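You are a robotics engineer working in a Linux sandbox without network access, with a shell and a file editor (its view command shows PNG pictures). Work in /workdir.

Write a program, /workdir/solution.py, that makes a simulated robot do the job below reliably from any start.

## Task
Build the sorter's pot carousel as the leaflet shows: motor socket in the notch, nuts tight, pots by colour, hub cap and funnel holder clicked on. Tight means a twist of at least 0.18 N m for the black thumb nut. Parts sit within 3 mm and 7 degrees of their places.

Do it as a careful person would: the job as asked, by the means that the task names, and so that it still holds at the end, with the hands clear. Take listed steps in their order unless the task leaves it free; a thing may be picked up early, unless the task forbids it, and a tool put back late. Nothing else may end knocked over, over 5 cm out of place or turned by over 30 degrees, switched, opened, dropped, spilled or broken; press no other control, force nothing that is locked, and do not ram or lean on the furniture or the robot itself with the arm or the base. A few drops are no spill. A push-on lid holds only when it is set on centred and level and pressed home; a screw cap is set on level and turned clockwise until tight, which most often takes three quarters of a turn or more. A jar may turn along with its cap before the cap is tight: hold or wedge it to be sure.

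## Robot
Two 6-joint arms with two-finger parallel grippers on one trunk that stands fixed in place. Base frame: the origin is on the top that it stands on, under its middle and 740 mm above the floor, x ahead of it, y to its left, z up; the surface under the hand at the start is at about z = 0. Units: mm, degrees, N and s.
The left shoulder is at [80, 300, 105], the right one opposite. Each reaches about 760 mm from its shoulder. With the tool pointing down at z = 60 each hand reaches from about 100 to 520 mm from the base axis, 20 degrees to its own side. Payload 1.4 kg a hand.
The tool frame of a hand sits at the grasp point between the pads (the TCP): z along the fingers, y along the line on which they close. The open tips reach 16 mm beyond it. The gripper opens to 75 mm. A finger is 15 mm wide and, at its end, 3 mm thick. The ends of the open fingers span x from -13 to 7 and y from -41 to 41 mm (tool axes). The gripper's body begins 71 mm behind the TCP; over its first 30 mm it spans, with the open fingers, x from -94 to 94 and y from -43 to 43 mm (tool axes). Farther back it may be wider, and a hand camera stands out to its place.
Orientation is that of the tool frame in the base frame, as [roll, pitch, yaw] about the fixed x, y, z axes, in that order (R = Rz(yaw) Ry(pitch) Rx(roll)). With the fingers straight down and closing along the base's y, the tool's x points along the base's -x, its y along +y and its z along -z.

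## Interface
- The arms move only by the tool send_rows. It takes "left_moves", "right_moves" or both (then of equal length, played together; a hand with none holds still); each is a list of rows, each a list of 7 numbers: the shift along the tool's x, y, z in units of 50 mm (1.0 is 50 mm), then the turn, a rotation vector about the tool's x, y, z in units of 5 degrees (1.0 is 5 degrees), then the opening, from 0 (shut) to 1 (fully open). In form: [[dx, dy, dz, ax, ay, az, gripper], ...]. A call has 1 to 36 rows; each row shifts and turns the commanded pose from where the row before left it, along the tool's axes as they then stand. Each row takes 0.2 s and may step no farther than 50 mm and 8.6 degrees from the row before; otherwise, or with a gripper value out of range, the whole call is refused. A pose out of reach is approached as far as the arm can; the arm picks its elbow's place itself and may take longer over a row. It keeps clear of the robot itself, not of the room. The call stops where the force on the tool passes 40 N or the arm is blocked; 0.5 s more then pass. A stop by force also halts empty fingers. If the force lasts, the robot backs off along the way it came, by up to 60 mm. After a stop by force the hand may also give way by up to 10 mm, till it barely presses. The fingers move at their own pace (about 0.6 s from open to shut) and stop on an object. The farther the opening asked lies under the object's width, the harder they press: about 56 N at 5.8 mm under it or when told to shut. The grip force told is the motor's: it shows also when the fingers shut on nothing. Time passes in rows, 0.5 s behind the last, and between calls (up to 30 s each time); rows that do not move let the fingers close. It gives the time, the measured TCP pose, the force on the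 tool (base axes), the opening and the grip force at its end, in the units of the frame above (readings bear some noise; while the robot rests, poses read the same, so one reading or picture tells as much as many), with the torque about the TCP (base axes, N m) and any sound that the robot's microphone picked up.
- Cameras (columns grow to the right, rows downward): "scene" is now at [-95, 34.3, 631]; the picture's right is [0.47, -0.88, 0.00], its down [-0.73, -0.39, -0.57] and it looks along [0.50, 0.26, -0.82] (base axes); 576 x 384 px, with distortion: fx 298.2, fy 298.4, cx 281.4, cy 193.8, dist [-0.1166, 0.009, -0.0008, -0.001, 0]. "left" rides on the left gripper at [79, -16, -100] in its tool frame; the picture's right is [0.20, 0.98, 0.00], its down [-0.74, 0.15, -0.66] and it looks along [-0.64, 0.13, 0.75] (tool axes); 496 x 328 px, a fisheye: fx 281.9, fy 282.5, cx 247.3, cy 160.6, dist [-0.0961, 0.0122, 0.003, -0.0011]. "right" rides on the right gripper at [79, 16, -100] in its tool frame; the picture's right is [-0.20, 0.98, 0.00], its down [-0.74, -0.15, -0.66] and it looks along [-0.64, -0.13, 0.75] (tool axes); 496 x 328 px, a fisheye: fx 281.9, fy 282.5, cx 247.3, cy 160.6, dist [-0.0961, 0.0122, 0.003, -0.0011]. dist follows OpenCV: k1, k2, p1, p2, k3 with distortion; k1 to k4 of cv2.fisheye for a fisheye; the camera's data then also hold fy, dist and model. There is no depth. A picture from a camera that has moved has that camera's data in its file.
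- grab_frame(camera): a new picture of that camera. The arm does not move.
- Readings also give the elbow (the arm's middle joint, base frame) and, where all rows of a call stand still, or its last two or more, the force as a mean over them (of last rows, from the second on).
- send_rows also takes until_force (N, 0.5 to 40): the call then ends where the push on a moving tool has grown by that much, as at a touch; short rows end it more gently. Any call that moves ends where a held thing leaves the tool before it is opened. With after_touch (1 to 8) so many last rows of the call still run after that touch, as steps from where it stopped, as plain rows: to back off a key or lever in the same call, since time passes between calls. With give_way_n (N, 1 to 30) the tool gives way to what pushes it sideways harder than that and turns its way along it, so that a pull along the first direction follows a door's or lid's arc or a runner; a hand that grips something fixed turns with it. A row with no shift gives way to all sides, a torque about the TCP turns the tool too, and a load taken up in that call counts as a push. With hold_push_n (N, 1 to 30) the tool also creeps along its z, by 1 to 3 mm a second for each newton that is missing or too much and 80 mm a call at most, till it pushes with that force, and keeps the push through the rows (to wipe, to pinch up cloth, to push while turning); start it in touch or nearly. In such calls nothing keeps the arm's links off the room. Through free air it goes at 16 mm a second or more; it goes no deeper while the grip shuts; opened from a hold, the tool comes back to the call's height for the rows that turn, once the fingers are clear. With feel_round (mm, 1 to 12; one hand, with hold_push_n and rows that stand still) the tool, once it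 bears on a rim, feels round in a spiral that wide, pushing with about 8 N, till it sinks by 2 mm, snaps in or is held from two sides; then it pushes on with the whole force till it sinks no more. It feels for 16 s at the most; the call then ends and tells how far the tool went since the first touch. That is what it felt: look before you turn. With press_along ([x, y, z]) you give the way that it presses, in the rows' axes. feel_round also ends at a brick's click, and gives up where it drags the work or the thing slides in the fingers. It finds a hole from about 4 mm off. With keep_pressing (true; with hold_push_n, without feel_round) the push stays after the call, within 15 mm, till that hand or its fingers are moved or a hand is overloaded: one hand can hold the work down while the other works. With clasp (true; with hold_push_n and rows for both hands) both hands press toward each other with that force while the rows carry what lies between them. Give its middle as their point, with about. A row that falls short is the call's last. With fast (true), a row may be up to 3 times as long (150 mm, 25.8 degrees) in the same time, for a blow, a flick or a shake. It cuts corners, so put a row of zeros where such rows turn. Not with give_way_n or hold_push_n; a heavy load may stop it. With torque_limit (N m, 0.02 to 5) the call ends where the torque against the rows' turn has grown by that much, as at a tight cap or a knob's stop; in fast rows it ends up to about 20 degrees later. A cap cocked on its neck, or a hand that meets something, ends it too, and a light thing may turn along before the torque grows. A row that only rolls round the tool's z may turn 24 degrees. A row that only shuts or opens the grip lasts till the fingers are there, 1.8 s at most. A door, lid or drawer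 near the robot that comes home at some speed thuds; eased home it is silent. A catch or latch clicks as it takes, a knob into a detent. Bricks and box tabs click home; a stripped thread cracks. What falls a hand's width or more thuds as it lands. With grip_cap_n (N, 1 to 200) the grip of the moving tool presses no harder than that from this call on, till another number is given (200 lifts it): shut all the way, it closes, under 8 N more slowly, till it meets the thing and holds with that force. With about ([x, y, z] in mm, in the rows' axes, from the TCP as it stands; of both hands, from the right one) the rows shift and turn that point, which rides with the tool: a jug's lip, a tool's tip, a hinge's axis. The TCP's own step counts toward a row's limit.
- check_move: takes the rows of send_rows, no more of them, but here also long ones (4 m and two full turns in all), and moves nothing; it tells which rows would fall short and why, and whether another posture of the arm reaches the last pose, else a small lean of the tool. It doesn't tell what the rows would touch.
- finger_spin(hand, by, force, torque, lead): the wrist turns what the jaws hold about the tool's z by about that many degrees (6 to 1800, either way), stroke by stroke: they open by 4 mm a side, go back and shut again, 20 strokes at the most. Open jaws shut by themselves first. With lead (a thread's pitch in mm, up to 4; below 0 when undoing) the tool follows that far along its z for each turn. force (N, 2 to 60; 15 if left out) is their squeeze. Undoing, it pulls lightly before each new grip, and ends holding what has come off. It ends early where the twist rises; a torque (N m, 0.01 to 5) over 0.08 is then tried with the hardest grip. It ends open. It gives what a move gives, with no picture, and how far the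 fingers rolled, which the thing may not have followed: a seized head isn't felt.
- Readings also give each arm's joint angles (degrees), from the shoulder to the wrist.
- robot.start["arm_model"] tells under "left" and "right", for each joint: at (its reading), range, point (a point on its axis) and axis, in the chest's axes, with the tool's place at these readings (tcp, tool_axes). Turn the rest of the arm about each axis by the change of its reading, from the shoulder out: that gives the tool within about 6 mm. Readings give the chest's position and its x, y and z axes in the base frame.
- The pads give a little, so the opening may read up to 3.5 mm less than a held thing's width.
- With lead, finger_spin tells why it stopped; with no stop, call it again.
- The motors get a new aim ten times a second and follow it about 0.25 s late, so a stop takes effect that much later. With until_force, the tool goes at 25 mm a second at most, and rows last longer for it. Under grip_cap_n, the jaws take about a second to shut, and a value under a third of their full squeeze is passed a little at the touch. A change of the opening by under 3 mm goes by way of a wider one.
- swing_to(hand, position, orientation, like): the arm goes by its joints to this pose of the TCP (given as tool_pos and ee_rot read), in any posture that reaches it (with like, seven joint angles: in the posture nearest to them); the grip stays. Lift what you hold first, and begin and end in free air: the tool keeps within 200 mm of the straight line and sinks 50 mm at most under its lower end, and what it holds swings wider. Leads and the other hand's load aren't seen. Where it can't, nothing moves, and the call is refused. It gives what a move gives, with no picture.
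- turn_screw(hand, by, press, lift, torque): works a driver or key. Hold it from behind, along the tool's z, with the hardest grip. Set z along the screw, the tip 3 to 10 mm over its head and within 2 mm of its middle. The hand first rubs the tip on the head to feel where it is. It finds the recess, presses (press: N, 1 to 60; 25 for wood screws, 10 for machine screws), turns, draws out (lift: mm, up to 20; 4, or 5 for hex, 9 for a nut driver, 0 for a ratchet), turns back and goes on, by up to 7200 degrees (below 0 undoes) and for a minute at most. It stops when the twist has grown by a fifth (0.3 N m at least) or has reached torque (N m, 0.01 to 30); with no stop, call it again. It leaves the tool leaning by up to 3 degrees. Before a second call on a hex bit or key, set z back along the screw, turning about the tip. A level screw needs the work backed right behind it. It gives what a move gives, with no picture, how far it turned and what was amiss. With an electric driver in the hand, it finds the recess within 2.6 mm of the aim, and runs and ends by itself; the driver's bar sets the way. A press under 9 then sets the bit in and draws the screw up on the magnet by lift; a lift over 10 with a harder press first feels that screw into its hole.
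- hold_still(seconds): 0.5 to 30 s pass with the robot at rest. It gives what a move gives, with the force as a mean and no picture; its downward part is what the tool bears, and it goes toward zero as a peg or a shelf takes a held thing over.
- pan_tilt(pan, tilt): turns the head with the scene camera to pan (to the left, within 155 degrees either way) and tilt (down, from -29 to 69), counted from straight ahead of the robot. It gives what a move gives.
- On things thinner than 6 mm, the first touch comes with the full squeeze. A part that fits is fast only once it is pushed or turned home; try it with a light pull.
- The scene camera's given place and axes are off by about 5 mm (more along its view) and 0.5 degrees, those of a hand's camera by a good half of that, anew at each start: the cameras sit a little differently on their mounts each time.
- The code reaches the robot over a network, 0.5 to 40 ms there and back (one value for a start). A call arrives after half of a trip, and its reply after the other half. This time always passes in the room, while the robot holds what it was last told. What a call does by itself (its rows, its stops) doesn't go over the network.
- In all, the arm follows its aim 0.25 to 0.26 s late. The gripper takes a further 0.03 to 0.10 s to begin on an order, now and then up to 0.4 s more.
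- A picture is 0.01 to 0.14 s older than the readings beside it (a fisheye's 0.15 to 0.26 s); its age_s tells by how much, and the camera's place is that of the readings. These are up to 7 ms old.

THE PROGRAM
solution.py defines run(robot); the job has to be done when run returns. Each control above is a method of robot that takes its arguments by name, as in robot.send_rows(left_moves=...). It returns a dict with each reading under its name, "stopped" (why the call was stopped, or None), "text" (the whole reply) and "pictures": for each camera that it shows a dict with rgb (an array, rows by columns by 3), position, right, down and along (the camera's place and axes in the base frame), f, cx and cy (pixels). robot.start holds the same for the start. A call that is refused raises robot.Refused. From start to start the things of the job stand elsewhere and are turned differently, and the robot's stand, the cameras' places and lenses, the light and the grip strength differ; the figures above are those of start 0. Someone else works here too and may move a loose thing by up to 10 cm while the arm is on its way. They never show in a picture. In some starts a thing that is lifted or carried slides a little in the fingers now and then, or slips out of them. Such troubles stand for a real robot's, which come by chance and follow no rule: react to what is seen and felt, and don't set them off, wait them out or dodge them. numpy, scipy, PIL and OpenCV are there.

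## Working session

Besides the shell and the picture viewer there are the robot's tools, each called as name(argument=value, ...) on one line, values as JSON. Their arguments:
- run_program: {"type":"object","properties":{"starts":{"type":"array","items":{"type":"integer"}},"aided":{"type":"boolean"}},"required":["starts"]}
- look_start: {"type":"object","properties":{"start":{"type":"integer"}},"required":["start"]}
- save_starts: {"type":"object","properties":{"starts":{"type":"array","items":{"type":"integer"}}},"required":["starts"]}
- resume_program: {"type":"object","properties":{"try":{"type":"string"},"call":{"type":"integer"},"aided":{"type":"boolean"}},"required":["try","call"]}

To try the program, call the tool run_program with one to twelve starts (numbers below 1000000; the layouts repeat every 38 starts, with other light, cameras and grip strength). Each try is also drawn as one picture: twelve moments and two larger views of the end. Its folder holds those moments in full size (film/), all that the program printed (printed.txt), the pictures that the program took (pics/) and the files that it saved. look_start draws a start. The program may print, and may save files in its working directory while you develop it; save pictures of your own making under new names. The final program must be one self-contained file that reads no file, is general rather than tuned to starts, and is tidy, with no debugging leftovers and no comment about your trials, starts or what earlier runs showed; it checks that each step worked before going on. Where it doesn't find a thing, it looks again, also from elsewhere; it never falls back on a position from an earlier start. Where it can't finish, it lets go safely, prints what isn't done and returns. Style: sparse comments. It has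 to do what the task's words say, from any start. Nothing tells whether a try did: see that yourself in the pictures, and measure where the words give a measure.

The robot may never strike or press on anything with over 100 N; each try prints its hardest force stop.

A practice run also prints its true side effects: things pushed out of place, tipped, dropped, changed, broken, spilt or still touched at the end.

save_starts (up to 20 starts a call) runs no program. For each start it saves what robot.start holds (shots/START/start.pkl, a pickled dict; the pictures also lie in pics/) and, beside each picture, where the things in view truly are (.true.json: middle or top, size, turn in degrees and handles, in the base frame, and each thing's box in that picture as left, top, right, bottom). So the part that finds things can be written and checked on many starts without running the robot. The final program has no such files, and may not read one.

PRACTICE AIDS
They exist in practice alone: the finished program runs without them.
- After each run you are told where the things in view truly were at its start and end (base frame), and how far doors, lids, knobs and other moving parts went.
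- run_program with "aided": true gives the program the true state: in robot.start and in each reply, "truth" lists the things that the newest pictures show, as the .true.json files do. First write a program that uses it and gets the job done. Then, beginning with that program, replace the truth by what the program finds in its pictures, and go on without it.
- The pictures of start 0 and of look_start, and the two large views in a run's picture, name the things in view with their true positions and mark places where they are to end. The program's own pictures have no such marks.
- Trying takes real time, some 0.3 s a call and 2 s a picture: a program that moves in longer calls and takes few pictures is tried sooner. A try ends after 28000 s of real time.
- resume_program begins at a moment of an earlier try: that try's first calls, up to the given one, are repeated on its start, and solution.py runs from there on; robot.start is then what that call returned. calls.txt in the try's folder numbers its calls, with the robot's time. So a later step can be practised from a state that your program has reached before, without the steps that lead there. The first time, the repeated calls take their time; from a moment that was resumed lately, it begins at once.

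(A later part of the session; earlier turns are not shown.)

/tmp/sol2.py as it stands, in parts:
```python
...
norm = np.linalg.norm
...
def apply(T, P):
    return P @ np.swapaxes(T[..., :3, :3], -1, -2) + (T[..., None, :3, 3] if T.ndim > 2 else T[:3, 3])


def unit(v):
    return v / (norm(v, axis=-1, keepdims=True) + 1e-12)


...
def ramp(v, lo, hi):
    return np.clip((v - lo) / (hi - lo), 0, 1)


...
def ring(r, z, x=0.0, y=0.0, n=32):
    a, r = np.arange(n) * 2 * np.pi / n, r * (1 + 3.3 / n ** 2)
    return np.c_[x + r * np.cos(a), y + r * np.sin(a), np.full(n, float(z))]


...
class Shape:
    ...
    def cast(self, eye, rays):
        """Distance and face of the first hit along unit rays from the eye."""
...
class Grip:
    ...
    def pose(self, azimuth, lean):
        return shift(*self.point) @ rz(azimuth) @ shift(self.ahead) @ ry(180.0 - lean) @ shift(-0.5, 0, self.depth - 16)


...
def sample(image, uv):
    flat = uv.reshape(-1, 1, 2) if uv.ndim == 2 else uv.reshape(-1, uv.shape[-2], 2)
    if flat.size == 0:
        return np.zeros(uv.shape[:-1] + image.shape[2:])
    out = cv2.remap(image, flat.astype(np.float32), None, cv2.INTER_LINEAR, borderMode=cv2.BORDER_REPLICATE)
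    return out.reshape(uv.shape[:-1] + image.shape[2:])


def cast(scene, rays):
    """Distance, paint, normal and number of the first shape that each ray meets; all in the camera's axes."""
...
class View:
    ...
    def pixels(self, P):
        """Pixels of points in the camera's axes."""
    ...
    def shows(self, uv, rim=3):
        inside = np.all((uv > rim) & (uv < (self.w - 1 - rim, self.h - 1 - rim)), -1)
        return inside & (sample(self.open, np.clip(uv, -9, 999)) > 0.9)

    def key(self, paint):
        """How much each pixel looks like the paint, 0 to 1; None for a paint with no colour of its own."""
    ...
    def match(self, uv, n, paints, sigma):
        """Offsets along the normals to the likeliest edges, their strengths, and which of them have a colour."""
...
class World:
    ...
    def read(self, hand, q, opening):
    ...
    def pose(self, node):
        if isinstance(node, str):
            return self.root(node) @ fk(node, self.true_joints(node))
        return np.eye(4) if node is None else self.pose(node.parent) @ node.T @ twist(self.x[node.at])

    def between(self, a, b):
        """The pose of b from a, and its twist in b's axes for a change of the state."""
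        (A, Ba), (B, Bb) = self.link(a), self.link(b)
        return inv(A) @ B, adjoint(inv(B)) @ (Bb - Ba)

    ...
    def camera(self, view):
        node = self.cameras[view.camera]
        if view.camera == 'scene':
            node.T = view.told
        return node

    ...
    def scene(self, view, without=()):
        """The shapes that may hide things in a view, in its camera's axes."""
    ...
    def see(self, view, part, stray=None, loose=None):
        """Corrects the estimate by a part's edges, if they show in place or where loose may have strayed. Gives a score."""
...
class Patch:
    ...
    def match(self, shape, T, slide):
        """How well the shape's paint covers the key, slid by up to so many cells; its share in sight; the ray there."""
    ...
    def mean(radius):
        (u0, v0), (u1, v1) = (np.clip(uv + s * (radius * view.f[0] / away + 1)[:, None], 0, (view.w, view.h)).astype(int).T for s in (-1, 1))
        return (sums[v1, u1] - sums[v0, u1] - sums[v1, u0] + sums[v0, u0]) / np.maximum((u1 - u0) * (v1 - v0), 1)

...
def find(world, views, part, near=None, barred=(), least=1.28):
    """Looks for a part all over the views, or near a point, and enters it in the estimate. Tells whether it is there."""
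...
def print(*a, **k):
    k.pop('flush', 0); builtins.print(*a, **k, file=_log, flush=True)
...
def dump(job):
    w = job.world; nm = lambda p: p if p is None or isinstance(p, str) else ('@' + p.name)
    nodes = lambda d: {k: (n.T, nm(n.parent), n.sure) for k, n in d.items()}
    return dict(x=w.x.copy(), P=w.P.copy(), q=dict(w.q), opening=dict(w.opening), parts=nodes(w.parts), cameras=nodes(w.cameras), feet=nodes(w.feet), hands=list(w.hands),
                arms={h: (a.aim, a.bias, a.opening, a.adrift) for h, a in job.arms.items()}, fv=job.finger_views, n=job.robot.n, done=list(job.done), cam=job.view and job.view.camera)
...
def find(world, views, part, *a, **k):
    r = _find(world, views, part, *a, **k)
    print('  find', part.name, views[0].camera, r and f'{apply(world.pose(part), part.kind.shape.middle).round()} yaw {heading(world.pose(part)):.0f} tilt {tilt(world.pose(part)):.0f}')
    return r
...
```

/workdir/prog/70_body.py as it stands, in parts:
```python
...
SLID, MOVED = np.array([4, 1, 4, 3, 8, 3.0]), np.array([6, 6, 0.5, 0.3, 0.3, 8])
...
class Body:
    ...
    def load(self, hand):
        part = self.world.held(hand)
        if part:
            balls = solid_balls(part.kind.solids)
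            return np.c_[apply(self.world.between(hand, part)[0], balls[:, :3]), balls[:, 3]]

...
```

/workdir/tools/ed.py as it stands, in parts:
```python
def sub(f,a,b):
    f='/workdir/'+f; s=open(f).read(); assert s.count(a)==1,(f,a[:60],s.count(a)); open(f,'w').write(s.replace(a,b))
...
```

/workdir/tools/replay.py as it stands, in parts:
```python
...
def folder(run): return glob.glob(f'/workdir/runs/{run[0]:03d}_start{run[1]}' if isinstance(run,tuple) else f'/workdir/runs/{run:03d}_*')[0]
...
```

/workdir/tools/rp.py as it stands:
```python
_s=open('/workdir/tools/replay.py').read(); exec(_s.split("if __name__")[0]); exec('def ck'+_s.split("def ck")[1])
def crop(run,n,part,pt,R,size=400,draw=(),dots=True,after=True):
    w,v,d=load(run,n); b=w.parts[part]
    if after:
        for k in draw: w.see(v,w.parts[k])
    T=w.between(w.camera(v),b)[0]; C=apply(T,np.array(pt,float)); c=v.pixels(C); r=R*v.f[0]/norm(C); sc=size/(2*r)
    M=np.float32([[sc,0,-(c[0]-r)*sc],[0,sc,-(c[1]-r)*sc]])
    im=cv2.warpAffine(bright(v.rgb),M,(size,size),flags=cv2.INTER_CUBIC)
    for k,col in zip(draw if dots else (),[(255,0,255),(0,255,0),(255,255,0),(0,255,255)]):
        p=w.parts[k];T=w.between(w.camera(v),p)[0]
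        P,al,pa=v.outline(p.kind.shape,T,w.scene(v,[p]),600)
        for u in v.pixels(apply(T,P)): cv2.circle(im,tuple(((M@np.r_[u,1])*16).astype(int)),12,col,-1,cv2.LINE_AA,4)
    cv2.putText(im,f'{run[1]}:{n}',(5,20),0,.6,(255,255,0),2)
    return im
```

View /workdir/view/a.png

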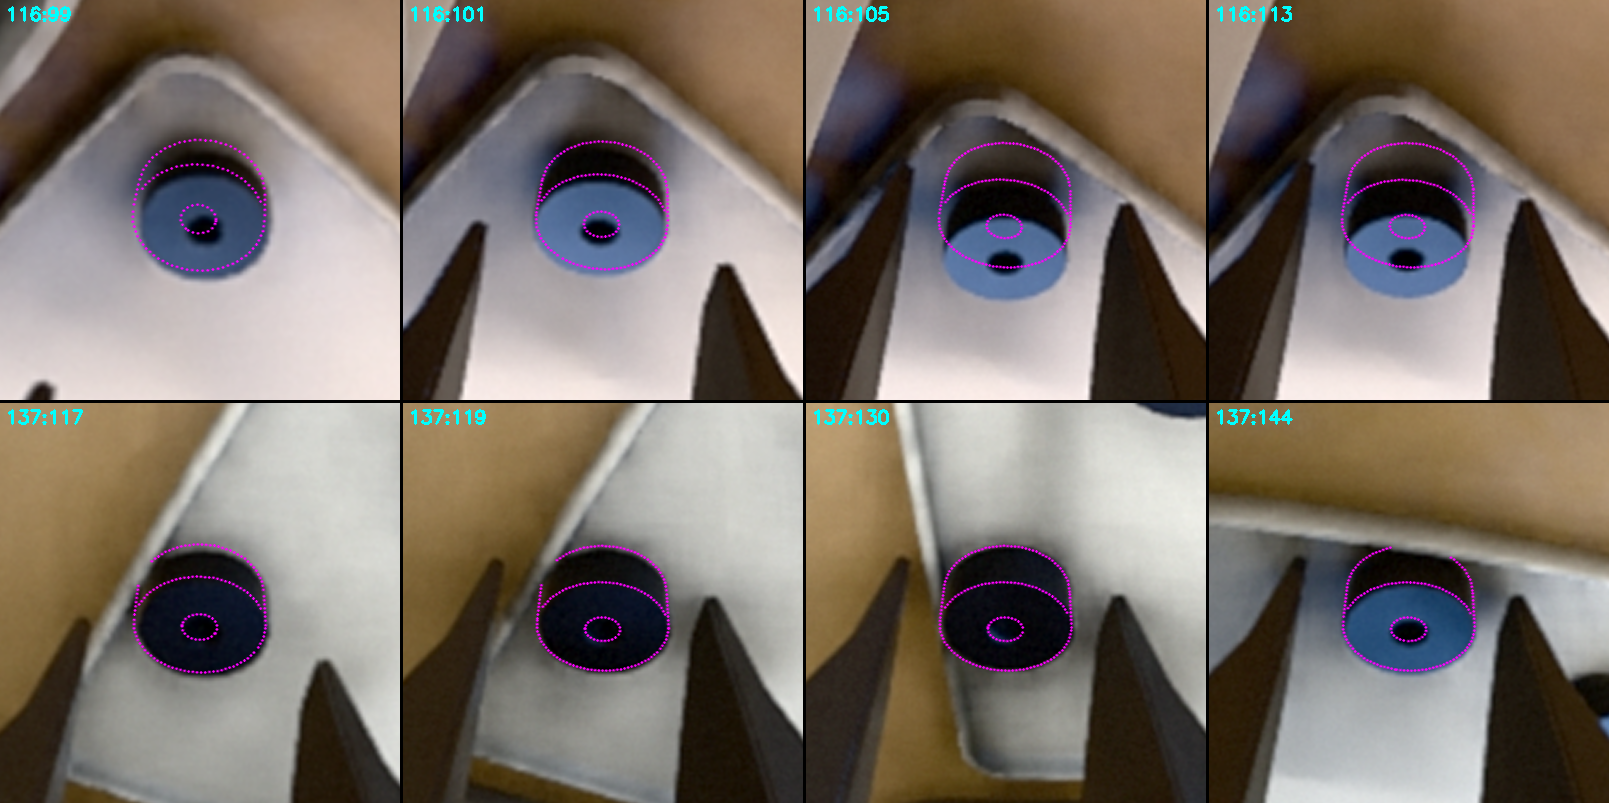

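```bash
cd /workdir && cat prog/30_view.py; sed -n 1,30p prog/20_shapes.py
```

```text
# ---------------------------------------------------------------- pictures

HUES = {'teal': (178, 22, 0.15, 0.4), 'orange': (20, 12, 0.45, 0.75), 'red': (357, 16, 0.35, 0.65), 'yellow': (47, 12, 0.45, 0.75),
        'green': (125, 30, 0.2, 0.5), 'blue': (222, 18, 0.4, 0.7), 'brass': (44, 14, 0.2, 0.85), 'red edge': (354, 26, 0.35, 0.65)}


def sample(image, uv):
    flat = uv.reshape(-1, 1, 2) if uv.ndim == 2 else uv.reshape(-1, uv.shape[-2], 2)
    if flat.size == 0:
        return np.zeros(uv.shape[:-1] + image.shape[2:])
    out = cv2.remap(image, flat.astype(np.float32), None, cv2.INTER_LINEAR, borderMode=cv2.BORDER_REPLICATE)
    return out.reshape(uv.shape[:-1] + image.shape[2:])


def cast(scene, rays):
    """Distance, paint, normal and number of the first shape that each ray meets; all in the camera's axes."""
    dist, normal = np.full(len(rays), 1e4), np.zeros((len(rays), 3))
    paint, which = np.zeros(len(rays), int), np.full(len(rays), -1)
    for k, (shape, T) in enumerate(scene):
        d, face = shape.cast(-T[:3, 3] @ T[:3, :3], rays @ T[:3, :3])
        hit = np.flatnonzero(d < dist)
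        dist[hit], paint[hit], which[hit] = d[hit], shape.paint[face[hit]], k
        normal[hit] = shape.normal[face[hit]] @ T[:3, :3].T
    return dist, paint, normal, which


class View:
    def __init__(self, camera, data, posture):
        self.camera, self.posture, self.rgb = camera, posture, np.ascontiguousarray(data['rgb'])
        self.h, self.w = self.rgb.shape[:2]
        self.f = np.array([data['f'], data.get('fy', data['f'])], float)
        self.c = np.array([data['cx'], data['cy']], float)
        self.dist, self.fisheye = np.array(data.get('dist', np.zeros(5)), float), data.get('model') == 'fisheye'
        u, _, vt = np.linalg.svd(np.array([data['right'], data['down'], data['along']], float).T)
        self.told = frame(u @ vt, data['position'])
        rgb = cv2.GaussianBlur(self.rgb.astype(np.float32), (0, 0), 0.6)
        self.img = rgb / max(np.percentile(rgb.max(2), 80), 20).astype(np.float32)
        y = self.img @ np.float32([0.3, 0.5, 0.2])
        self.tone = np.dstack([y, (self.img[..., 0] - y) * 0.9, (self.img[..., 2] - y) * 0.9])
        self.hsv = cv2.cvtColor(self.img + np.float32(0.02), cv2.COLOR_RGB2HSV)
        self.open = np.ones((self.h, self.w), np.float32)
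        if self.fisheye:
            self.open[norm(np.dstack(np.mgrid[:self.h, :self.w][::-1]) - self.c, axis=2) > 262] = 0
        self.keys = {}

    def pixels(self, P):
        """Pixels of points in the camera's axes."""
        x, y, z, k = P[..., 0], P[..., 1], P[..., 2], self.dist
        if self.fisheye:
            r = np.hypot(x, y) + 1e-9
            t = np.arctan2(r, z)
            s = np.minimum(t, 1.45) ** 2
            g = t * (1 + s * (k[0] + s * (k[1] + s * (k[2] + s * k[3])))) / r
            return np.stack([x * g, y * g], -1) * self.f + self.c
        x, y = x / np.maximum(z, 0.01), y / np.maximum(z, 0.01)
        s = np.minimum(x * x + y * y, 3.0)
        g = 1 + s * (k[0] + s * (k[1] + s * k[4]))
        return np.stack([x * g + 2 * k[2] * x * y + k[3] * (s + 2 * x * x),
                         y * g + 2 * k[3] * x * y + k[2] * (s + 2 * y * y)], -1) * self.f + self.c

    def rays(self, uv):
        target = (np.asarray(uv, float) - self.c) / self.f
        v = target.copy()
        for _ in range(8):
            r = norm(v, axis=-1, keepdims=True) + 1e-9
            d = np.concatenate([v / r * np.sin(r), np.cos(r)] if self.fisheye else [v, np.ones_like(r)], -1)
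            v = v + 1.15 * (target - (self.pixels(d) - self.c) / self.f)
        return unit(d)

    def shows(self, uv, rim=3):
        inside = np.all((uv > rim) & (uv < (self.w - 1 - rim, self.h - 1 - rim)), -1)
        return inside & (sample(self.open, np.clip(uv, -9, 999)) > 0.9)

    def key(self, paint):
        """How much each pixel looks like the paint, 0 to 1; None for a paint with no colour of its own."""
        if paint not in self.keys:
            h, s, v = np.moveaxis(self.hsv, 2, 0)
            key = None
            if paint in HUES:
                hue, width, pale, full = HUES[paint]
                if paint == 'teal':  # it looks greener in the shade
                    h = h + ramp(v, 0.4, 0.2) * np.clip(170 - h, 0, 22)
                key = ramp(np.abs(wrap(h - hue)), 1.3 * width, 0.7 * width) * ramp(s, pale, full)
            elif paint == 'black':
                r, g, b = np.moveaxis(self.img, 2, 0)
                light = np.maximum(r, g)
                around = np.clip(1.15 * cv2.morphologyEx(light, cv2.MORPH_CLOSE, np.ones((61, 61))), 0.3, 1)
                key = ramp(light / around, 0.66, 0.3) * ramp(r - b, 0.2, 0.1) * ramp(np.maximum(g - r, (b - r) / 2), 0.24, 0.15)
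            elif paint == 'dark':
                key = ramp(v, 0.85, 0.25)
            self.keys[paint] = None if key is None else key.astype(np.float32)
        return self.keys[paint]

    def outline(self, shape, T, others=(), most=300):
        """Points on the edges of a shape that should show here: place, direction, and the paints to either side."""
        eye = inv(T)[:3, 3]
        front = shape.facing(eye)[shape.sides]
        e = np.flatnonzero((front[:, 0] != front[:, 1]) | (shape.sharp & front[:, 0]))
        A, B = shape.ends[e, 0], shape.ends[e, 1]
        mid = (A + B) / 2 - eye
        run = np.r_[0, np.cumsum(norm(np.cross(B - A, mid), axis=1) / (mid * mid).sum(1) * self.f[0])]
        at = np.arange(0.7, run[-1], np.clip(run[-1] / most / 3, 1.5, 12))
        k = np.searchsorted(run, at) - 1
        P, along = A[k] + (B - A)[k] * ((at - run[k]) / np.diff(run)[k])[:, None], unit(B - A)[k]
        C = apply(T, P)
        ok = self.shows(self.pixels(C)) & (C[:, 2] > 10)
        P, C, along = P[ok], C[ok], along[ok]
        ray = unit(C)
        across = unit(np.cross(ray, along @ T[:3, :3].T)) / self.f[0]
        hits = cast([(shape, T), *others], np.vstack([ray + across * s for s in (-0.03, 0.03, -1.2, 1.2)]))
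        dist, paint, normal, which = (a.reshape(4, len(P), *a.shape[1:]) for a in hits)
        dist = dist - norm(C, axis=1)
        ok = (np.abs(dist[:2].min(0)) < 1.2) & (dist[2:].min(0) > -12) & ((paint[0] != paint[1]) | (paint[2] == paint[3]))
        for a, b in ((0, 1), (2, 3)):
            apart = (which[a] != which[b]) & (paint[a] == PAINTS.index('plain'))
            ok &= (paint[a] != paint[b]) | apart | ((normal[a] * normal[b]).sum(1) < 0.8)
        ok = np.flatnonzero(ok)
        ok = ok[::max(1, round(len(ok) / most))]
        return P[ok], along[ok], paint[2:].T[ok]

    def traces(self, T, P, along):
        """Pixels of edge points, the edges' normals, and the slopes along these with a twist of the shape."""
        C = apply(T, P)
        uv = self.pixels(C)
        D = np.stack([(self.pixels(C + 0.01 * T[:3, k]) - uv) / 0.01 for k in range(3)], 2)
        n = unit(np.einsum('nij,nj->ni', D, along))[:, ::-1] * (-1, 1)
        g = np.einsum('ni,nij->nj', n, D)
        return uv, n, np.c_[g, np.radians(np.cross(P, g))]

    def contrasts(self, paints):
        """For each coloured paint on just one side of edge points: its key, those points, and that side."""
        for p in np.unique(paints):
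            side = (paints[:, 0] == p).astype(float) - (paints[:, 1] == p)
            key = self.key('red edge' if PAINTS[p] == 'red' else PAINTS[p])
            if key is not None and side.any():
                yield key, side != 0, side[side != 0]

    def match(self, uv, n, paints, sigma):
        """Offsets along the normals to the likeliest edges, their strengths, and which of them have a colour."""
        reach = int(2.5 * sigma) + 2
        s = np.arange(-2 * reach - 6, 2 * reach + 7) / 2
        line, beside = uv[:, None] + s[:, None] * n[:, None], n[:, None, ::-1] * (-1, 1)
        tone = sum(sample(self.tone, line + beside * k) for k in (-1.0, 0.0, 1.0)) / 3
        power = norm(tone[:, 8:-4] - tone[:, 4:-8], axis=2)
        gate, keyed = np.zeros(power.shape), np.zeros(len(n), bool)
        for key, m, side in self.contrasts(paints):
            k = sample(key, line[m])
            change = (k[:, 1:-11] + k[:, 3:-9] - k[:, 9:-3] - k[:, 11:-1]) / 2 * side[:, None]
            gate[m], keyed = np.maximum(gate[m], ramp(change, 0.05, 0.4)), keyed | m
        gate[~keyed] = 1
        peak = (power[:, 1:-1] >= power[:, :-2]) & (power[:, 1:-1] > power[:, 2:]) & self.shows(line[:, 7:-7], 1)
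        value = (power / (power + 0.1) * gate * ramp(power, 0.015, 0.04))[:, 1:-1] * peak
        i, k = np.arange(len(n)), np.argmax(value * np.exp(-0.5 * (s[7:-7] / (sigma + 1)) ** 2), 1)
        a, b, c = power[i, k], power[i, k + 1], power[i, k + 2]
        return s[k + 7] + 0.25 * np.clip((c - a) / (2 * b - a - c + 1e-6), -1, 1), value[i, k], keyed

    def best_shifts(self, uv, n, paints, spread, count):
        """Shifts in the picture, within a covariance, that lay the edge points on the most contrast."""
        reach = min(3 * np.sqrt(np.diag(spread).max()) + 2, 90)
        step = max(1.0, reach / 18)
        grid = np.dstack(np.meshgrid(*[np.arange(-reach, reach + 0.1, step)] * 2))
        few = slice(None, None, max(1, len(uv) // 130))
        spots, n, paints = grid.reshape(-1, 1, 2) + uv[few], n[few], paints[few]
        gap = n * max(1.5, step)

        def change(image, m):
            image = cv2.GaussianBlur(image, (0, 0), 0.6 * step)
            return sample(image, spots[:, m] - gap[m]) - sample(image, spots[:, m] + gap[m])

        power = norm(change(self.tone, slice(None)), axis=2)
        value = 0.3 * power / (power + 0.15)
        for key, m, side in self.contrasts(paints):
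            value[:, m] += change(key, m) * side
        value = (value * self.shows(spots)).mean(1).reshape(grid.shape[:2])
        value = (value - np.median(value)) * np.exp(-0.06 * ((grid @ inv(spread + np.eye(2))) * grid).sum(2))
        peaks = value >= cv2.dilate(value, np.ones((5, 5)))
        return grid[peaks][np.argsort(-value[peaks])[:count]]

    def refine(self, shape, T, prior, others=(), only=None):
        """Fits a shape's pose to the edges, from a guess with a covariance; None if too little of it shows."""
        def edges(y):
            P, along, paints = self.outline(shape, T @ twist(y), others)
            m = slice(None) if only is None else only(P, paints)
            return P[m], along[m], paints[m]

        first = edges(np.zeros(6))
        if len(first[0]) < 12:
            return None
        uv, n, J = self.traces(T, *first[:2])
        sigma, starts, centre = np.sqrt(((J @ prior) * J).sum(1).mean()), [np.zeros(6)], first[0].mean(0)
        if sigma > 2.5:
            at = self.pixels(apply(T, centre))
            D = np.array([self.pixels(apply(T @ twist(0.01 * e), centre)) - at for e in np.eye(6)]).T / 0.01
            gain = prior @ D.T @ inv(D @ prior @ D.T + 0.1 * np.eye(2))
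            starts = [gain @ s for s in self.best_shifts(uv, n, first[2], D @ prior @ D.T, 2)]
            sigma = np.sqrt(((J @ (prior - gain @ D @ prior)) * J).sum(1).mean() + (sigma / 6) ** 2)
        fits = [Fit(self, T, y, prior, edges, np.clip(sigma, 1.2, 7)) for y in starts]
        return max(fits, key=lambda fit: fit.score - 0.004 * fit.surprise)


class Fit:
    """A pose T in the camera's axes, the information that the picture gives on it, and how well the edges agree."""

    def __init__(self, view, T, y, prior, edges, sigma):
        self.T, self.score, self.surprise, self.count = T, 0.0, 0.0, 0
        for k, s in enumerate(np.r_[np.geomspace(sigma, 1.0, 3 + int(sigma)), 0.8, 0.8]):
            if k % 3 == 0:
                P, along, paints = edges(y)
                if len(P) < 12:
                    return
            uv, n, J = view.traces(T @ twist(y), P, along)
            d, strength, keyed = view.match(uv, n, paints, s)
            w = strength * np.where(keyed, 1, 0.5) / (1 + (d / (0.7 * s)) ** 2) / (0.9 * s) ** 2
            J = np.c_[J, (paints[:, 1] == 0).astype(float) - (paints[:, 0] == 0)]
            H, b = J.T @ (J * w[:, None]), J.T @ (d * w)
            swell = H[:6, 6] / (H[6, 6] + 0.3 ** -2)
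            H, b = H[:6, :6] - np.outer(swell, H[6, :6]), b[:6] - swell * b[6]
            step = np.linalg.solve(np.eye(6) + prior @ H, prior @ b - y)
            y = y + step
        hit = ramp(np.abs(d), 1.8, 0.8) * ramp(strength, 0.08, 0.3)
        self.T, self.H, self.b, self.count = T @ twist(y), H, b - H @ step, len(P)
        self.score = np.average(hit, weights=np.where(keyed, 1, 0.3))
        self.surprise = y @ np.linalg.solve(prior + 1e-6 * np.eye(6), y)


# ---------------------------------------------------------------- shapes: skins to see, solids to keep clear of

PAINTS = ['none', 'teal', 'orange', 'red', 'yellow', 'green', 'blue', 'brass', 'black', 'dark', 'plain']


def ring(r, z, x=0.0, y=0.0, n=32):
    a, r = np.arange(n) * 2 * np.pi / n, r * (1 + 3.3 / n ** 2)
    return np.c_[x + r * np.cos(a), y + r * np.sin(a), np.full(n, float(z))]


def square(hx, hy, z, x=0.0, y=0.0, n=4):
    a = (np.arange(n) + (0.5 if n == 4 else 0)) * 2 * np.pi / n
    m = np.maximum(np.abs(np.cos(a)), np.abs(np.sin(a)))
    return np.c_[x + hx * np.cos(a) / m, y + hy * np.sin(a) / m, np.full(n, float(z))]


def rounded(hx, hy, r, z, n=3):
    a = np.radians(np.linspace(0, 90, n))
    corner = np.c_[hx - r + r * np.cos(a), hy - r + r * np.sin(a), np.full(n, float(z))]
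    return np.vstack([corner, corner[::-1] * (-1, 1, 1), corner * (-1, -1, 1), corner[::-1] * (1, -1, 1)])


def skin(loops, paint):
    """Quads between loops that run from the bottom's middle, up the outside, to the top's middle."""
    L = np.array(loops, float)
    M = np.roll(L, -1, 1)
    quads = np.stack([L[:-1], M[:-1], M[1:], L[1:]], 2)
    paint = [paint] * len(quads) if isinstance(paint, str) else paint
```

```bash
cd /workdir && sed -n 1,166p prog/45_find.py; sed -n 217,271p prog/45_find.py; sed -n 160,220p prog/40_world.py
```

```text
# ---------------------------------------------------------------- finding things anywhere

RESTS = {'funnel': [(0, 360), (180, 360), (73.3, 20), (61.6, 20)], 'motor': [(0, 360)]}
BERTHS = {'plate': (-8, 35, 12, 30), 'funnel': (88, -88, 8, 14)}
RIMS = {'leaflet': ([shift(x) @ ry(-63) for x in (500, 520, 540)], rounded(148, 210, 1, 0, 2), ry(90) @ shift(0, 0, -148), [0]),
        'basket': ([shift(0, 0, 80)], rounded(170, 130, 25, 0, 4), shift(0, 0, -80), range(-9, 10, 3)),
        'tray': ([shift(0, 0, 8)], rounded(140, 145, 12, 0), shift(0, 0, -8), range(-8, 9, 2)),
        'turntable': ([shift(0, 0, 7)], ring(88, 0), shift(0, 0, -7), [0])}


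def sort_of(part):
    return part.name.split()[-1]


def blur(image, sigma):
    return cv2.GaussianBlur(image.astype(np.float32), (0, 0), sigma)


def correlate(image, template):
    return cv2.matchTemplate(image.astype(np.float32), template.astype(np.float32), cv2.TM_CCORR)


def resting(shape, T, floor):
    """The pose T, raised or lowered till the shape touches the floor."""
    return shift(0, 0, floor - apply(T, shape.points)[..., 2].min(-1)) @ T


def floor_at(world, p, part=None):
    """The height of what lies under a point, and the way to that point from the nearest rim of a tray."""
    floor, away = 0.0, np.array([99.0, 0, 0])
    for tray in world.known():
        if sort_of(tray) == 'tray':
            T = world.pose(tray)
            at = apply(inv(T), np.r_[p[:2], 0])[:2]
            beyond = np.abs(at) - (139, 144)
            k = np.argmax(beyond)
            floor, away = 4.0 if beyond[k] < 0 else floor, min(away, T[:3, k] * np.sign(at[k]) * beyond[k], key=norm)
            if tray.name == 'white tray' and part and part.name in BERTHS:
                *middle, height, reach = BERTHS[part.name]
                floor = height if norm(at - middle) < reach else floor
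    return floor, away


def on_level(eye, rays, z):
    return eye + rays * ((z - eye[2]) / np.minimum(rays[..., 2], -1e-3))[..., None]


def edge_chart(world, views, plane, step):
    """All views laid on a plane: its grid, the edges' doubled directions, the saturation, and where any view shows it."""
    grid = np.dstack(np.meshgrid(np.arange(-60, 750, step), np.arange(-900, 901, step), [0.0]))
    total, seen = np.zeros((*grid.shape[:2], 3), np.float32), np.zeros(grid.shape[:2], np.float32)
    for view in views:
        C = apply(inv(world.pose(world.camera(view))) @ plane, grid)
        uv, coarse = view.pixels(C), C[::4, ::4].reshape(-1, 3)
        free = cast(world.scene(view), unit(coarse))[0] > norm(coarse, axis=1) - 25
        free = cv2.resize(free.reshape(C[::4, ::4].shape[:2]).astype(np.float32), C.shape[1::-1])
        shown = view.shows(uv) & (free > 0.95) & (C[..., 2] > 0.3 * norm(C, axis=2))
        tone, saturation = blur(sample(view.tone, np.clip(uv, -9, 999)), 0.7), sample(view.hsv, np.clip(uv, -9, 999))[..., 1]
        gx, gy = cv2.Sobel(tone, -1, 1, 0) / 4, cv2.Sobel(tone, -1, 0, 1) / 4
        power = np.sqrt((gx * gx + gy * gy).sum(2)) + 1e-6
        weight = 1 / power / (power + 0.06)
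        total += np.dstack([(gx * gx - gy * gy).sum(2) * weight, 2 * (gx * gy).sum(2) * weight, saturation]) * shown[..., None]
        seen += shown
    return grid, *np.moveaxis(total / np.maximum(seen, 1)[..., None], 2, 0), np.minimum(seen, 1)


def find_by_rim(world, views, part, allowed, step=3.0):
    """Scores and poses for a thing with no colour of its own, by its rim among the edges."""
    planes, loop, offset, yaws = RIMS[sort_of(part)]
    found, n = [], int(norm(loop, axis=1).max() / step) + 4
    for plane in planes:
        grid, cosine, sine, saturation, seen = edge_chart(world, views, plane, step)
        places = apply(plane, grid + offset[:3, 3])
        coloured = cv2.blur(ramp(saturation, 0.18, 0.32) * seen, (n, n)) / (cv2.blur(seen, (n, n)) + 0.01)
        fitting = allowed(places) * (np.abs(places[..., 2]) < 15) * (1 - 0.6 * ramp(coloured, 0.45, 0.85))
        for yaw in yaws:
            A, sides = apply(rz(yaw), loop)[:, :2] / step, np.zeros((4, 2 * n + 1, 2 * n + 1, 3), np.float32)
            for a, b in zip(A, np.roll(A, 1, 0)):
                x, y = unit(b - a)
                cv2.line(sides[round(np.arctan2(y, x) * 2 / np.pi) % 4], *np.round([a + n, b + n]).astype(int).tolist(),
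                         (y * y - x * x, -2 * x * y, 1))
            scores = []
            for side in sides:
                c, s, shown = (cv2.filter2D(chart, -1, blur(side[..., k], 0.9) / side[..., 2].sum(), borderType=cv2.BORDER_CONSTANT)
                               for k, chart in enumerate((cosine, sine, seen)))
                scores.append((c + s + 0.05) / (0.25 + 0.8 * shown))
            score = (np.mean(scores, 0) + np.min(scores, 0)) / 2 * fitting
            for _ in range(3):
                at = np.unravel_index(np.argmax(score), score.shape)
                found.append((score[at], plane @ shift(*grid[at]) @ rz(yaw) @ offset))
                score[norm(grid - grid[at], axis=2) < 130] = 0
    return sorted(found, key=lambda f: -f[0])


class Patch:
    """A small square picture of a paint's key round a point in the room, less what known things account for."""
    SIZE, MORE = 20, 12

    def __init__(self, world, view, scene, paint, point, reach):
        self.camera, self.paint = world.pose(world.camera(view)), PAINTS.index(paint)
        centre = apply(inv(self.camera), point)
        step = max(reach / norm(centre) / (self.SIZE - 5), 0.5 / view.f[0])
        right = unit(np.cross((0, 1, 0), centre))
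        grid = np.arange(-self.SIZE - self.MORE, self.SIZE + self.MORE + 1) * step
        self.rays = unit(unit(centre) + grid[None, :, None] * right + grid[:, None, None] * np.cross(unit(centre), right))
        uv, self.soft = view.pixels(self.rays), max(1 / (step * view.f[0]), 0.6)
        dist, paints = (a.reshape(uv.shape[:2]) for a in cast(scene, self.rays.reshape(-1, 3))[:2])
        taken = cv2.dilate((paints == self.paint).astype(np.uint8), np.ones((3, 3)), iterations=int(2 * self.soft + 1))
        self.valid = view.shows(uv) & (dist > norm(centre) - 0.5 * reach) & (taken == 0)
        self.key = sample(view.key(paint), np.clip(uv, -9, 999)) * self.valid

    def match(self, shape, T, slide):
        """How well the shape's paint covers the key, slid by up to so many cells; its share in sight; the ray there."""
        rays = self.rays[self.MORE:-self.MORE, self.MORE:-self.MORE]
        dist, paints = cast([(shape, inv(self.camera) @ T)], rays.reshape(-1, 3))[:2]
        painted = (paints == self.paint).reshape(rays.shape[:2])
        model, around = blur(painted, self.soft), 0.5 + 0.5 * (blur(painted, 2 + self.soft) > 0.04)
        cut = slice(self.MORE - slide, len(self.key) - self.MORE + slide)
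        key, valid = self.key[cut, cut], self.valid[cut, cut]
        both, shown = correlate(key, model), np.maximum(correlate(valid, model ** 2), 0) + 1e-3
        share = shown / ((model ** 2).sum() + 0.01)
        score = both / np.sqrt(shown * (np.maximum(correlate(key ** 2, around), 0) + 1e-3)) * ramp(both / shown, 0.1, 0.45)
        i, j = np.unravel_index(np.argmax(score * ramp(share, 0.1, 0.6)), score.shape)
        ray = self.camera[:3, :3] @ self.rays[self.SIZE + self.MORE - slide + i, self.SIZE + self.MORE - slide + j]
        return score[i, j], min(share[i, j], 1.0), ray


def blobs(view, camera, scene, paint, height, reach, allowed):
    """Points at a height in the room where a paint stands out on about the right scale, and nothing known explains it."""
    key = blur(view.key(paint) * view.open, 0.8)
    uv = 2 * np.argwhere(key[::2, ::2] > 0.25)[:, ::-1]
    uv, sums = uv[::1 + len(uv) // 6000], cv2.integral(key)
    rays = view.rays(uv)
    points = on_level(camera[:3, 3], rays @ camera[:3, :3].T, height)
    away, (dist, paints) = norm(points - camera[:3, 3], axis=1), cast(scene, rays)[:2]

    def mean(radius):
        (u0, v0), (u1, v1) = (np.clip(uv + s * (radius * view.f[0] / away + 1)[:, None], 0, (view.w, view.h)).astype(int).T for s in (-1, 1))
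        return (sums[v1, u1] - sums[v0, u1] - sums[v1, u0] + sums[v0, u0]) / np.maximum((u1 - u0) * (v1 - v0), 1)

    worth = key[uv[:, 1], uv[:, 0]] * (mean(0.5 * reach) - mean(1.8 * reach)) / (mean(0.5 * reach) + 0.1)
    worth *= allowed(points) & (dist > away - reach / 2) & (paints != PAINTS.index(paint))
    for _ in range(8):
        if worth.max(initial=0) > 0.1:
            yield points[np.argmax(worth)]
            worth[norm(points - points[np.argmax(worth)], axis=1) < max(reach, 25)] = 0


def find_by_paint(world, views, part, shape, allowed):
    """Scores and poses for a coloured part: tries its ways to rest on each blob, then checks them in all views."""
    paint, found = part.kind.paint, []
    painted = shape.faces[shape.paint == PAINTS.index(paint)].reshape(-1, 3)
    anchor = (painted.min(0) + painted.max(0)) / 2
    reach = norm(painted - anchor, axis=1).max()
    step = {0: 360, 1: 12, 2: 12}.get(part.kind.turns)
    rests = [resting(shape, rz(yaw) @ ry(lean) @ shift(*-anchor), 0)
             for lean, step in RESTS.get(part.name, [(0, step)]) for yaw in range(0, 360 // (part.kind.turns or 1), step)]
    height = np.mean([apply(T, anchor)[2] for T in rests])
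    scenes = [world.scene(view, world.family(part)) for view in views]
    for view, scene in zip(views, scenes):
        camera = world.pose(world.camera(view))
        for seed in blobs(view, camera, scene, paint, height + 2, reach, allowed):
            patch, eye, matches = Patch(world, view, scene, paint, seed, reach), camera[:3, 3], []
            for T in rests:
    else:
        found = [f for f in find_by_rim(world, views, part, allowed)[:1] if f[0] > 0.3]
    if part.name == 'turntable':
        found = [(score + 0.25, shift(0, 0, floor_at(world, T[:3, 3])[0]) @ T) for score, T in found]
    if part.name in ('turntable', 'motor'):
        found = [(score, T @ rz(yaw)) for score, T in found[:2] for yaw in range(0, 90, 10)]
    best = (0.0, None)
    for score, T in found:
        guess, doubts = lie(world, part, T)
        R, fits = np.kron(np.eye(2), guess[:3, :3]), []
        for view in views:
            camera = world.pose(world.camera(view))
            fit = view.refine(shape, inv(camera) @ guess, R.T @ np.diag(np.square(doubts * 0.6)) @ R, world.scene(view, family))
            fits += [(fit.count, fit.score, camera @ fit.T)] if fit and fit.count else []
        total = score + sum(count * value for count, value, _ in fits) / (sum(f[0] for f in fits) + 10)
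        if total > best[0]:
            best = total, T
            count, value, fitted = max(fits, key=lambda f: f[0] * f[1] ** 3, default=(0, 0, guess))
            if value > 0.6:
                best = total, shift(*fitted[:2, 3] - guess[:2, 3], 0) @ T @ rz(heading(inv(T) @ fitted) if part.kind.turns else 0)
    total, T = best
    if total < least:
        return False
    if part.T is not None and part.name == 'motor':
        T = T @ rz(90 * np.round(heading(inv(T) @ world.pose(part)) / 90))
    world.put(part, *lie(world, part, T))
    for view in views:
        world.see(view, part)
    return True


def survey(world, views, names):
    """Finds things in the given order: the big ones come first, as they hide and carry the small ones."""
    for name in names:
        part, plate = world.parts[name], world.parts['plate']
        trays = [(world.pose(p)[:3, 3], 255) for p in world.known() if sort_of(p) == 'tray' and p is not part]
        near = world.pose(plate)[:3, 3] if name == 'white tray' and plate.T is not None else None
        large = part.kind.rough
        find(world, views, part, near, trays if large and name != 'leaflet' else (), 1.0 if large else 1.28)


def label_votes(world, view, motor):
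    """For the motor's four sides: how surely the pale label, which is over the socket, shows there or does not."""
    x, z = (a.ravel() for a in np.meshgrid(np.arange(-12, 13, 2.0), np.arange(14, 27, 1.5)))
    band, rim = np.c_[x, np.full(len(x), -21.3), z], np.c_[x, np.full((len(x), 2), (-21.3, 35))]
    votes = np.zeros(4)
    for k in range(4):
        T = world.between(world.camera(view), motor)[0] @ rz(90 * k)
        C = apply(T, np.vstack([band, rim]))
        clear = view.shows(view.pixels(C)) & (cast(world.scene(view), unit(C))[0] > norm(C, axis=1) - 3)
        light = np.median(sample(view.img, np.clip(view.pixels(C), -9, 999)).max(1).reshape(2, -1), 1)
        facing = T[:3, 1] @ unit(C[0])
        weight = ramp(facing, 0.15, 0.33) * ramp(16 * facing * view.f[0] / norm(C[0]), 2.5, 5) * (clear.mean() > 0.85)
        votes[k] = weight * np.clip((light[0] / (light[1] + 0.01) - 0.49) / 0.045, -4, 4)
    return votes
        if view.camera == 'scene':
            node.T = view.told
        return node

    def family(self, part):
        """A part and all that is mounted on it."""
        return [part] + [p for child in self.known() if child.parent is part for p in self.family(child)]

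    def scene(self, view, without=()):
        """The shapes that may hide things in a view, in its camera's axes."""
        shapes = [(part.kind.shape, self.pose(part)) for part in self.known() if part not in without]
        for hand, (q, opening) in view.posture.items():
            frames = self.root(hand) @ np.array(chain(hand, self.true_joints(hand, q)))
            shapes += [(FINGERS[s], frames[6] @ shift(0, s * opening / 2, 0)) for s in FINGERS] + [(PALM, frames[6])]
            shapes += [(FOOT, self.pose(self.feet[hand])), *zip(LIMBS[:2] if hand == view.camera else LIMBS, frames)]
            shapes += [] if hand == view.camera else [(BRACKET, frames[6])]
        back = inv(self.pose(self.camera(view)))
        return [(shape, back @ T) for shape, T in shapes + [(MAST, np.eye(4))]]

    def view(self, camera, data):
        return View(camera, data, {hand: (self.q[hand], self.opening[hand]) for hand in SIDE})

    def take_in(self, view, node, fit, doubt):
        soften = inv(np.eye(6) + fit.H @ np.diag(np.square(doubt)))
        self.update(self.camera(view), node, fit.T, soften @ fit.H, soften @ fit.b)

    def in_sight(self, view, part):
        T = self.between(self.camera(view), part)[0]
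        return len(view.outline(part.kind.shape, T, self.scene(view, [part]))[0]) > 60

    def see(self, view, part, stray=None, loose=None):
        """Corrects the estimate by a part's edges, if they show in place or where loose may have strayed. Gives a score."""
        T, B = self.between(self.camera(view), part)
        others, loose = self.scene(view, [part]), loose or part
        doubt = np.array([2, 2, 2, 1, 1, 1] if part.kind.rough else [0.15] * 6)
        prior = B @ self.P @ B.T + np.diag(doubt ** 2)
        fit = view.refine(part.kind.shape, T, prior, others)
        score = fit.score if fit and fit.surprise < 30 else 0.0
        if stray is not None and score < 0.8:
            D = B[:, loose.at] @ np.kron(np.eye(2), loose.T[:3, :3]).T * stray
            wide = view.refine(part.kind.shape, T, prior + D @ D.T, others)
            if wide and wide.surprise < 30 and wide.count > 45 and wide.score > max(score + 0.08, 0.58):
                fit, score = wide, wide.score
                self.loosen(loose, stray)
        if score < (0.6 if stray is None else 0.5) or fit.count < 14 + 11 * view.fisheye:
            return 0.0
        self.take_in(view, part, fit, doubt)
        return score

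    def see_fingers(self, view):
        """Finds the camera's true place on the hand from the outline of the open fingers."""
        hand, half = view.camera, self.opening[view.camera] / 2
        pair = joined([(FINGERS[s], shift(0, s * half, 0)) for s in FINGERS])
        T, B = self.between(self.cameras[hand], hand)
        doubt = np.array([0.25, 0.15, 0.25, 0.2, 0.2, 0.2])
        fit = view.refine(pair, T, B @ self.P @ B.T + np.diag(doubt ** 2),
                          only=lambda P, paints: (paints.min(1) == 0) & (P[:, 2] > -34))
        if fit is None or fit.score < 0.7:
            return False
        self.take_in(view, hand, fit, doubt)
        return True
```

```bash
cd /workdir && export OMP_NUM_THREADS=1 OPENBLAS_NUM_THREADS=1; cat > /tmp/a.py <<'EOF'
exec(open('/workdir/tools/rp.py').read())
import re
rows=[]
for f in sorted(glob.glob('/workdir/runs/033_start*'))+sorted(glob.glob('/workdir/runs/029_start*')):
    run=(int(f.split('/')[-1][:3]),int(f.split('start')[-1])); last=-99
    for l in open(f+'/log.txt'):
        m=re.match(r'  look (\d+) . .*(FIRSTN|SECOND) ([\d.]+)',l)
        if not m or int(m[1])<last+8: continue
        n=last=int(m[1]); w,v,d=load(run,n); p=w.parts['first nut' if m[2]=='FIRSTN' else 'second nut']
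        if p.T is None: continue
        C=apply(w.between(w.camera(v),p)[0],ring(8,14,n=16)); uv=v.pixels(C); ok=v.shows(uv)&(cast(w.scene(v),unit(C))[0]>norm(C,axis=1)-3)
        if ok.sum()<8: continue
        k=np.median(sample(v.key('black'),uv[ok])); hsv=np.median(sample(v.hsv,uv[ok]),0)
        rows.append((*run,n,float(m[3]),k,*hsv))
R=np.array(rows); print(len(R),(R[:,4]<.5).sum()); np.set_printoptions(suppress=True,precision=2,linewidth=150)
B=R[R[:,4]<.6]; print(B[::max(1,len(B)//45)])
pickle.dump(R,open('/tmp/nuttop.pkl','wb'))
EOF
python3 /tmp/a.py
```

```text
612 26
[[ 33.   116.   119.     0.97   0.    22.54   0.13   0.73]
 [ 33.   116.   137.     0.93   0.31 217.25   0.52   0.62]
 [ 33.   116.   145.     0.67   0.   216.79   0.54   0.6 ]
 [ 33.   116.   154.     0.64   0.   216.9    0.54   0.6 ]
 [ 33.   122.   231.     0.83   0.26 290.03   0.03   0.44]
 [ 33.   122.   241.     0.82   0.4  173.91   0.04   0.44]
 [ 33.   136.   111.     0.95   0.23 213.73   0.53   0.58]
 [ 33.   141.   175.     0.78   0.27 212.27   0.62   0.47]
 [ 33.   141.   185.     0.76   0.26 212.11   0.64   0.44]
 [ 33.   141.   296.     0.     0.45 212.12   0.72   0.37]
 [ 33.   144.   186.     0.76   0.13 215.53   0.68   0.52]
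 [ 33.   144.   194.     0.9    0.06 217.34   0.56   0.63]
 [ 33.   150.   110.     0.89   0.11 212.69   0.65   0.58]
 [ 33.   150.   120.     0.82   0.2  212.51   0.68   0.52]
 [ 33.   151.   135.     0.79   0.12 211.77   0.72   0.5 ]
 [ 33.   151.   144.     0.79   0.13 211.31   0.73   0.49]
 [ 29.   105.   124.     0.84   0.02 214.9    0.64   0.49]
 [ 29.   105.   132.     0.82   0.02 214.76   0.65   0.48]
 [ 29.   111.   131.     0.92   0.24 214.1    0.59   0.53]
 [ 29.   111.   315.     0.96   0.55 213.39   0.63   0.44]
 [ 29.    85.    91.     0.8    0.09 214.39   0.75   0.59]
 [ 29.    93.   234.     0.98   0.45 213.72   0.54   0.65]
 [ 29.    93.   242.     0.88   0.15 213.91   0.57   0.62]
 [ 29.    94.   111.     0.81   0.09 214.62   0.54   0.51]
 [ 29.    97.   139.     0.91   0.26 214.22   0.69   0.61]
 [ 29.    97.   149.     0.74   0.   213.74   0.7    0.6 ]
 [ 29.    97.   158.     0.94   0.   215.12   0.63   0.69]]
```

```bash
cd /workdir && export OMP_NUM_THREADS=1 OPENBLAS_NUM_THREADS=1; cp -r prog /tmp/prog_033; cat > /tmp/b.py <<'EOF'
exec(open('/workdir/tools/rp.py').read())
import re
R=pickle.load(open('/tmp/nuttop.pkl','rb')); out=[]
sel=list(R[R[:,4]<.6])+list(R[R[:,4]>=.6][::12])+[np.array([33,116,101,.53,0]),np.array([33,116,105,0,0])]
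for r in sel:
    run=(int(r[0]),int(r[1])); n=int(r[2]); w,v,d=load(run,n)
    l=next(l for l in open(folder(run)+'/log.txt') if l.startswith(f'  look {n} ')); p=w.parts['first nut' if 'FIRSTN' in l else 'second nut']
    out.append(w.see(v,p,MOVED if p.parent is None else SLID))
out=np.array(out); k=(R[:,4]<.6).sum(); print(out[:k].round(2),out[:k].mean().round(3),out[k:-2].mean().round(3),out[-2:].round(2))
w,v,d=load((33,116),101); p=w.parts['first nut']; print(find(w,[v],p,w.pose(p)[:3,3]),w.pose(p)[:3,3].round())
EOF
python3 /tmp/b.py; cat > /tmp/e.py <<'EOF'
exec(open('/workdir/tools/ed.py').read())
sub('prog/30_view.py',"""ramp(np.maximum(g - r, (b - r) / 2), 0.24, 0.15)
""","""ramp(np.maximum(g - r, (b - r) / 2), 0.24, 0.15)
                if self.fisheye:  # from close by, a glossy top may mirror the sky
                    key = np.maximum(key, ramp(np.abs(h - 213), 10, 6) * ramp(s, 0.3, 0.45))
""")
EOF
cat tools/ed.py; python3 /tmp/e.py; python3 /tmp/b.py
```

```text
[0.97 0.92 0.66 0.64 0.83 0.82 0.95 0.77 0.76 0.   0.76 0.93 0.88 0.82 0.79 0.79 0.83 0.8  0.89 0.96 0.82 0.96 0.87 0.82 0.84 0.74 0.91] 0.806 0.871 [0.53 0.  ]
True [233. -57.   4.]
def sub(f,a,b):
    f='/workdir/'+f; s=open(f).read(); assert s.count(a)==1,(f,a[:60],s.count(a)); open(f,'w').write(s.replace(a,b))
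def between(f,a,z,b):
    """replace from the start of a up to (not including) z"""
    f='/workdir/'+f; s=open(f).read(); assert s.count(a)==1,(f,a,s.count(a)); i=s.index(a); j=s.index(z,i+len(a)) if z else len(s); open(f,'w').write(s[:i]+b+s[j:])
[0.97 0.95 0.82 0.82 0.83 0.82 0.99 0.87 0.87 0.   0.89 0.96 0.91 0.91 0.92 0.9  0.91 0.91 0.89 0.97 0.93 0.97 0.88 0.92 0.86 0.87 0.86] 0.867 0.871 [0.75 0.71]
True [241. -50.   4.]
```

```bash
cd /workdir && cat runs/0{26,29,33}_*/log.txt | grep -E "gripped" | awk '{a[$4]=a[$4]" "$3} END{for(k in a){print k": "a[k]}}' | python3 -c "
import sys
for l in sys.stdin:
    k,v=l.split(':'); v=sorted(map(float,v.split())); print(k,len(v),v[:4],v[len(v)//2],v[-7:])"; grep -h "released" runs/033_*/log.txt | wc -l; for r in 033_start116 033_start150; do awk '/CK [0-9]* blue pot/,/CK [0-9]* green/' runs/$r/log.txt | cut -c1-150 | head -40; done
```

```text
53.6 4 [51.1, 52.6, 52.6, 52.6] 52.6 [51.1, 52.6, 52.6, 52.6]
48 27 [0.0, 45.9, 46.0, 46.1] 46.3 [46.5, 46.6, 46.6, 46.8, 46.8, 46.8, 47.2]
25.5 90 [0.0, 24.0, 24.0, 24.1] 24.5 [25.1, 25.1, 25.2, 25.2, 26.1, 28.5, 28.8]
20.5 32 [20.1, 20.1, 20.1, 20.1] 20.2 [20.3, 20.4, 20.4, 20.4, 20.5, 20.5, 20.5]
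22 36 [20.7, 20.8, 20.9, 20.9] 21.3 [21.4, 21.4, 21.4, 21.5, 21.5, 21.5, 21.5]
24 28 [22.4, 22.4, 22.4, 22.4] 22.7 [22.8, 22.9, 23.0, 23.0, 24.4, 24.7, 25.7]
42 37 [40.8, 40.8, 40.8, 40.9] 41.0 [41.2, 41.2, 41.2, 41.2, 41.2, 41.2, 41.2]
43 107 [42.2, 42.5, 42.6, 42.6] 44.0 [44.6, 44.6, 44.6, 44.6, 44.6, 44.6, 44.7]
34 28 [32.8, 32.9, 32.9, 32.9] 33.0 [33.1, 33.1, 33.2, 33.3, 33.3, 33.4, 33.5]
137
CK 402 blue pot  t=868 cpu=72 real=1982
[402] leg blue pot left False
  look 404 l base 0.90, turnta 0.95, plate 0.63, BLUEPO 0.65
  find blue pot left [139. 488.  19.] yaw 2 tilt 0
  settle miss [ 0.4 -0.9  1.8] [ 0.2 -0.7  0.1  0.2  0.1  0.3]
  look 406 l base 0.93, BLUEPO 0.54
  find blue pot left [140. 491.  18.] yaw 0 tilt 0
  look 408 l base 0.97, BLUEPO 0.53
[408] round 2.75
  look 410 l base 0.95, BLUEPO 0.53
[410] round 1.05
[411] gripped 44.6 43
  look 413 l base 0.92, BLUEPO 0.00
[413] slid?
  look 415 l BASE 0.00, TURNTA 0.92, BLUEPO 0.00
[415] slid?
  settle miss [-0.9  0.6 -2.5] [-0.1  0.3  0.3 -0.   0.1 -0. ]
  look 417 l BASE 0.00, TURNTA 0.89, BLUEPO 0.00, cap 0.85
[417] slid?
   TEXT 421 send_rows heard: pop
  look 422 l BASE 0.00, TURNTA 0.68, BLUEPO 0.52, cap 0.85
[422] gate 8.7 [0 0] [-0.3   2.47  6.88  0.46  0.48 -0.49]
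   TEXT 423 send_rows heard: snap
  settle miss [-1.2  0.3  2.3] [-0.  -0.4 -0.   0.2  0.2  0. ]
  look 427 l BASE 0.00, TURNTA 0.84, BLUEPO 0.59, cap 0.85
[427] gate 8.7 [0 0] [-1.16 -0.01  5.6  -0.68  0.15  0.33]
  look 430 l BASE 0.00, turnta 0.87, BLUEPO 0.71, cap 0.82
[430] released 0.71 [-0.9  -0.37  4.47  2.64  3.57 -0.04]
CK 430 green pot  t=920 cpu=77 real=2056
CK 365 blue pot  t=818 cpu=76 real=1593
[365] leg blue pot left False
  look 367 l turnta 0.95, BLUEPO 0.62, yellow 0.82, redpot 0.81
  find blue pot left [245. 535.  26.] yaw -2 tilt 1
  look 369 l turnta 0.92, BLUEPO 0.81, yellow 0.83, redpot 0.80, greenp 0.79
  look 372 l turnta 0.84, BLUEPO 0.75, yellow 0.65, redpot 0.79, greenp 0.78
[372] round 0.68
[373] gripped 44.2 43
  look 375 l turnta 0.92, BLUEPO 0.61, yellow 0.78, redpot 0.80, greenp 0.80
  look 377 l BASE 0.00, TURNTA 0.93, BLUEPO 0.68, cap 0.67
  look 379 l BASE 0.00, TURNTA 0.95, BLUEPO 0.76, redpot 0.86, yellow 0.71, cap 0.82
   TEXT 383 send_rows heard: pop
  look 384 l BASE 0.00, TURNTA 0.76, BLUEPO 0.68, cap 0.85, redpot 0.85, yellow 0.75
[384] gate 8.7 [0 0] [-2.99  1.65  5.27 -0.05  1.96 -0.02]
   TEXT 385 send_rows heard: snap
  look 387 l BASE 0.00, turnta 0.91, BLUEPO 0.00, redpot 0.81, yellow 0.78, cap 0.84
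[387] released 0.0 [-2.5   1.31  3.03 -0.31  1.22  0.08]
  look 389 l BASE 0.90, turnta 0.85, BLUEPO 0.56, cap 0.94, yellow 0.86
[389] released 0.56 [-5.94  2.24  3.14  0.66 10.98 -0.42]
  look 391 l BASE 0.59, turnta 0.96, BLUEPO 0.98
[391] released 0.98 [-3.    1.33  3.8   2.62 12.74 -0.03]
[391] TROUBLE the blue pot does not sit in its place
[391] leg blue pot left False
  look 393 l turnta 0.91, BLUEPO 0.83
  look 395 l turnta 0.93, BLUEPO 0.64, cap 0.81, yellow 0.80, redpot 0.85
  look 399 l turnta 0.92, BLUEPO 0.67, cap 0.88, yellow 0.76, redpot 0.83
[399] round 0.99
[400] gripped 42.8 43
  look 402 l turnta 0.95, BLUEPO 0.63, cap 0.78, redpot 0.83
  look 404 l BASE 0.00, TURNTA 0.95, BLUEPO 0.68, redpot 0.88, cap 0.77
  look 406 l BASE 0.00, TURNTA 0.94, BLUEPO 0.62, cap 0.74, redpot 0.83
  look 411 l BASE 0.00, TURNTA 0.95, BLUEPO 0.65, cap 0.82, redpot 0.78, yellow 0.86
[411] gate 8.7 [0 0] [ 0.18  0.7   1.49 -1.47  0.24  0.25]
  look 414 l BASE 0.00, turnta 0.93, BLUEPO 0.61, cap 0.82, redpot 0.84, yellow 0.78
[414] released 0.61 [ 0.17 -0.17  0.69 -2.37 -0.23  0.34]
CK 414 green pot  t=910 cpu=84 real=1728
```

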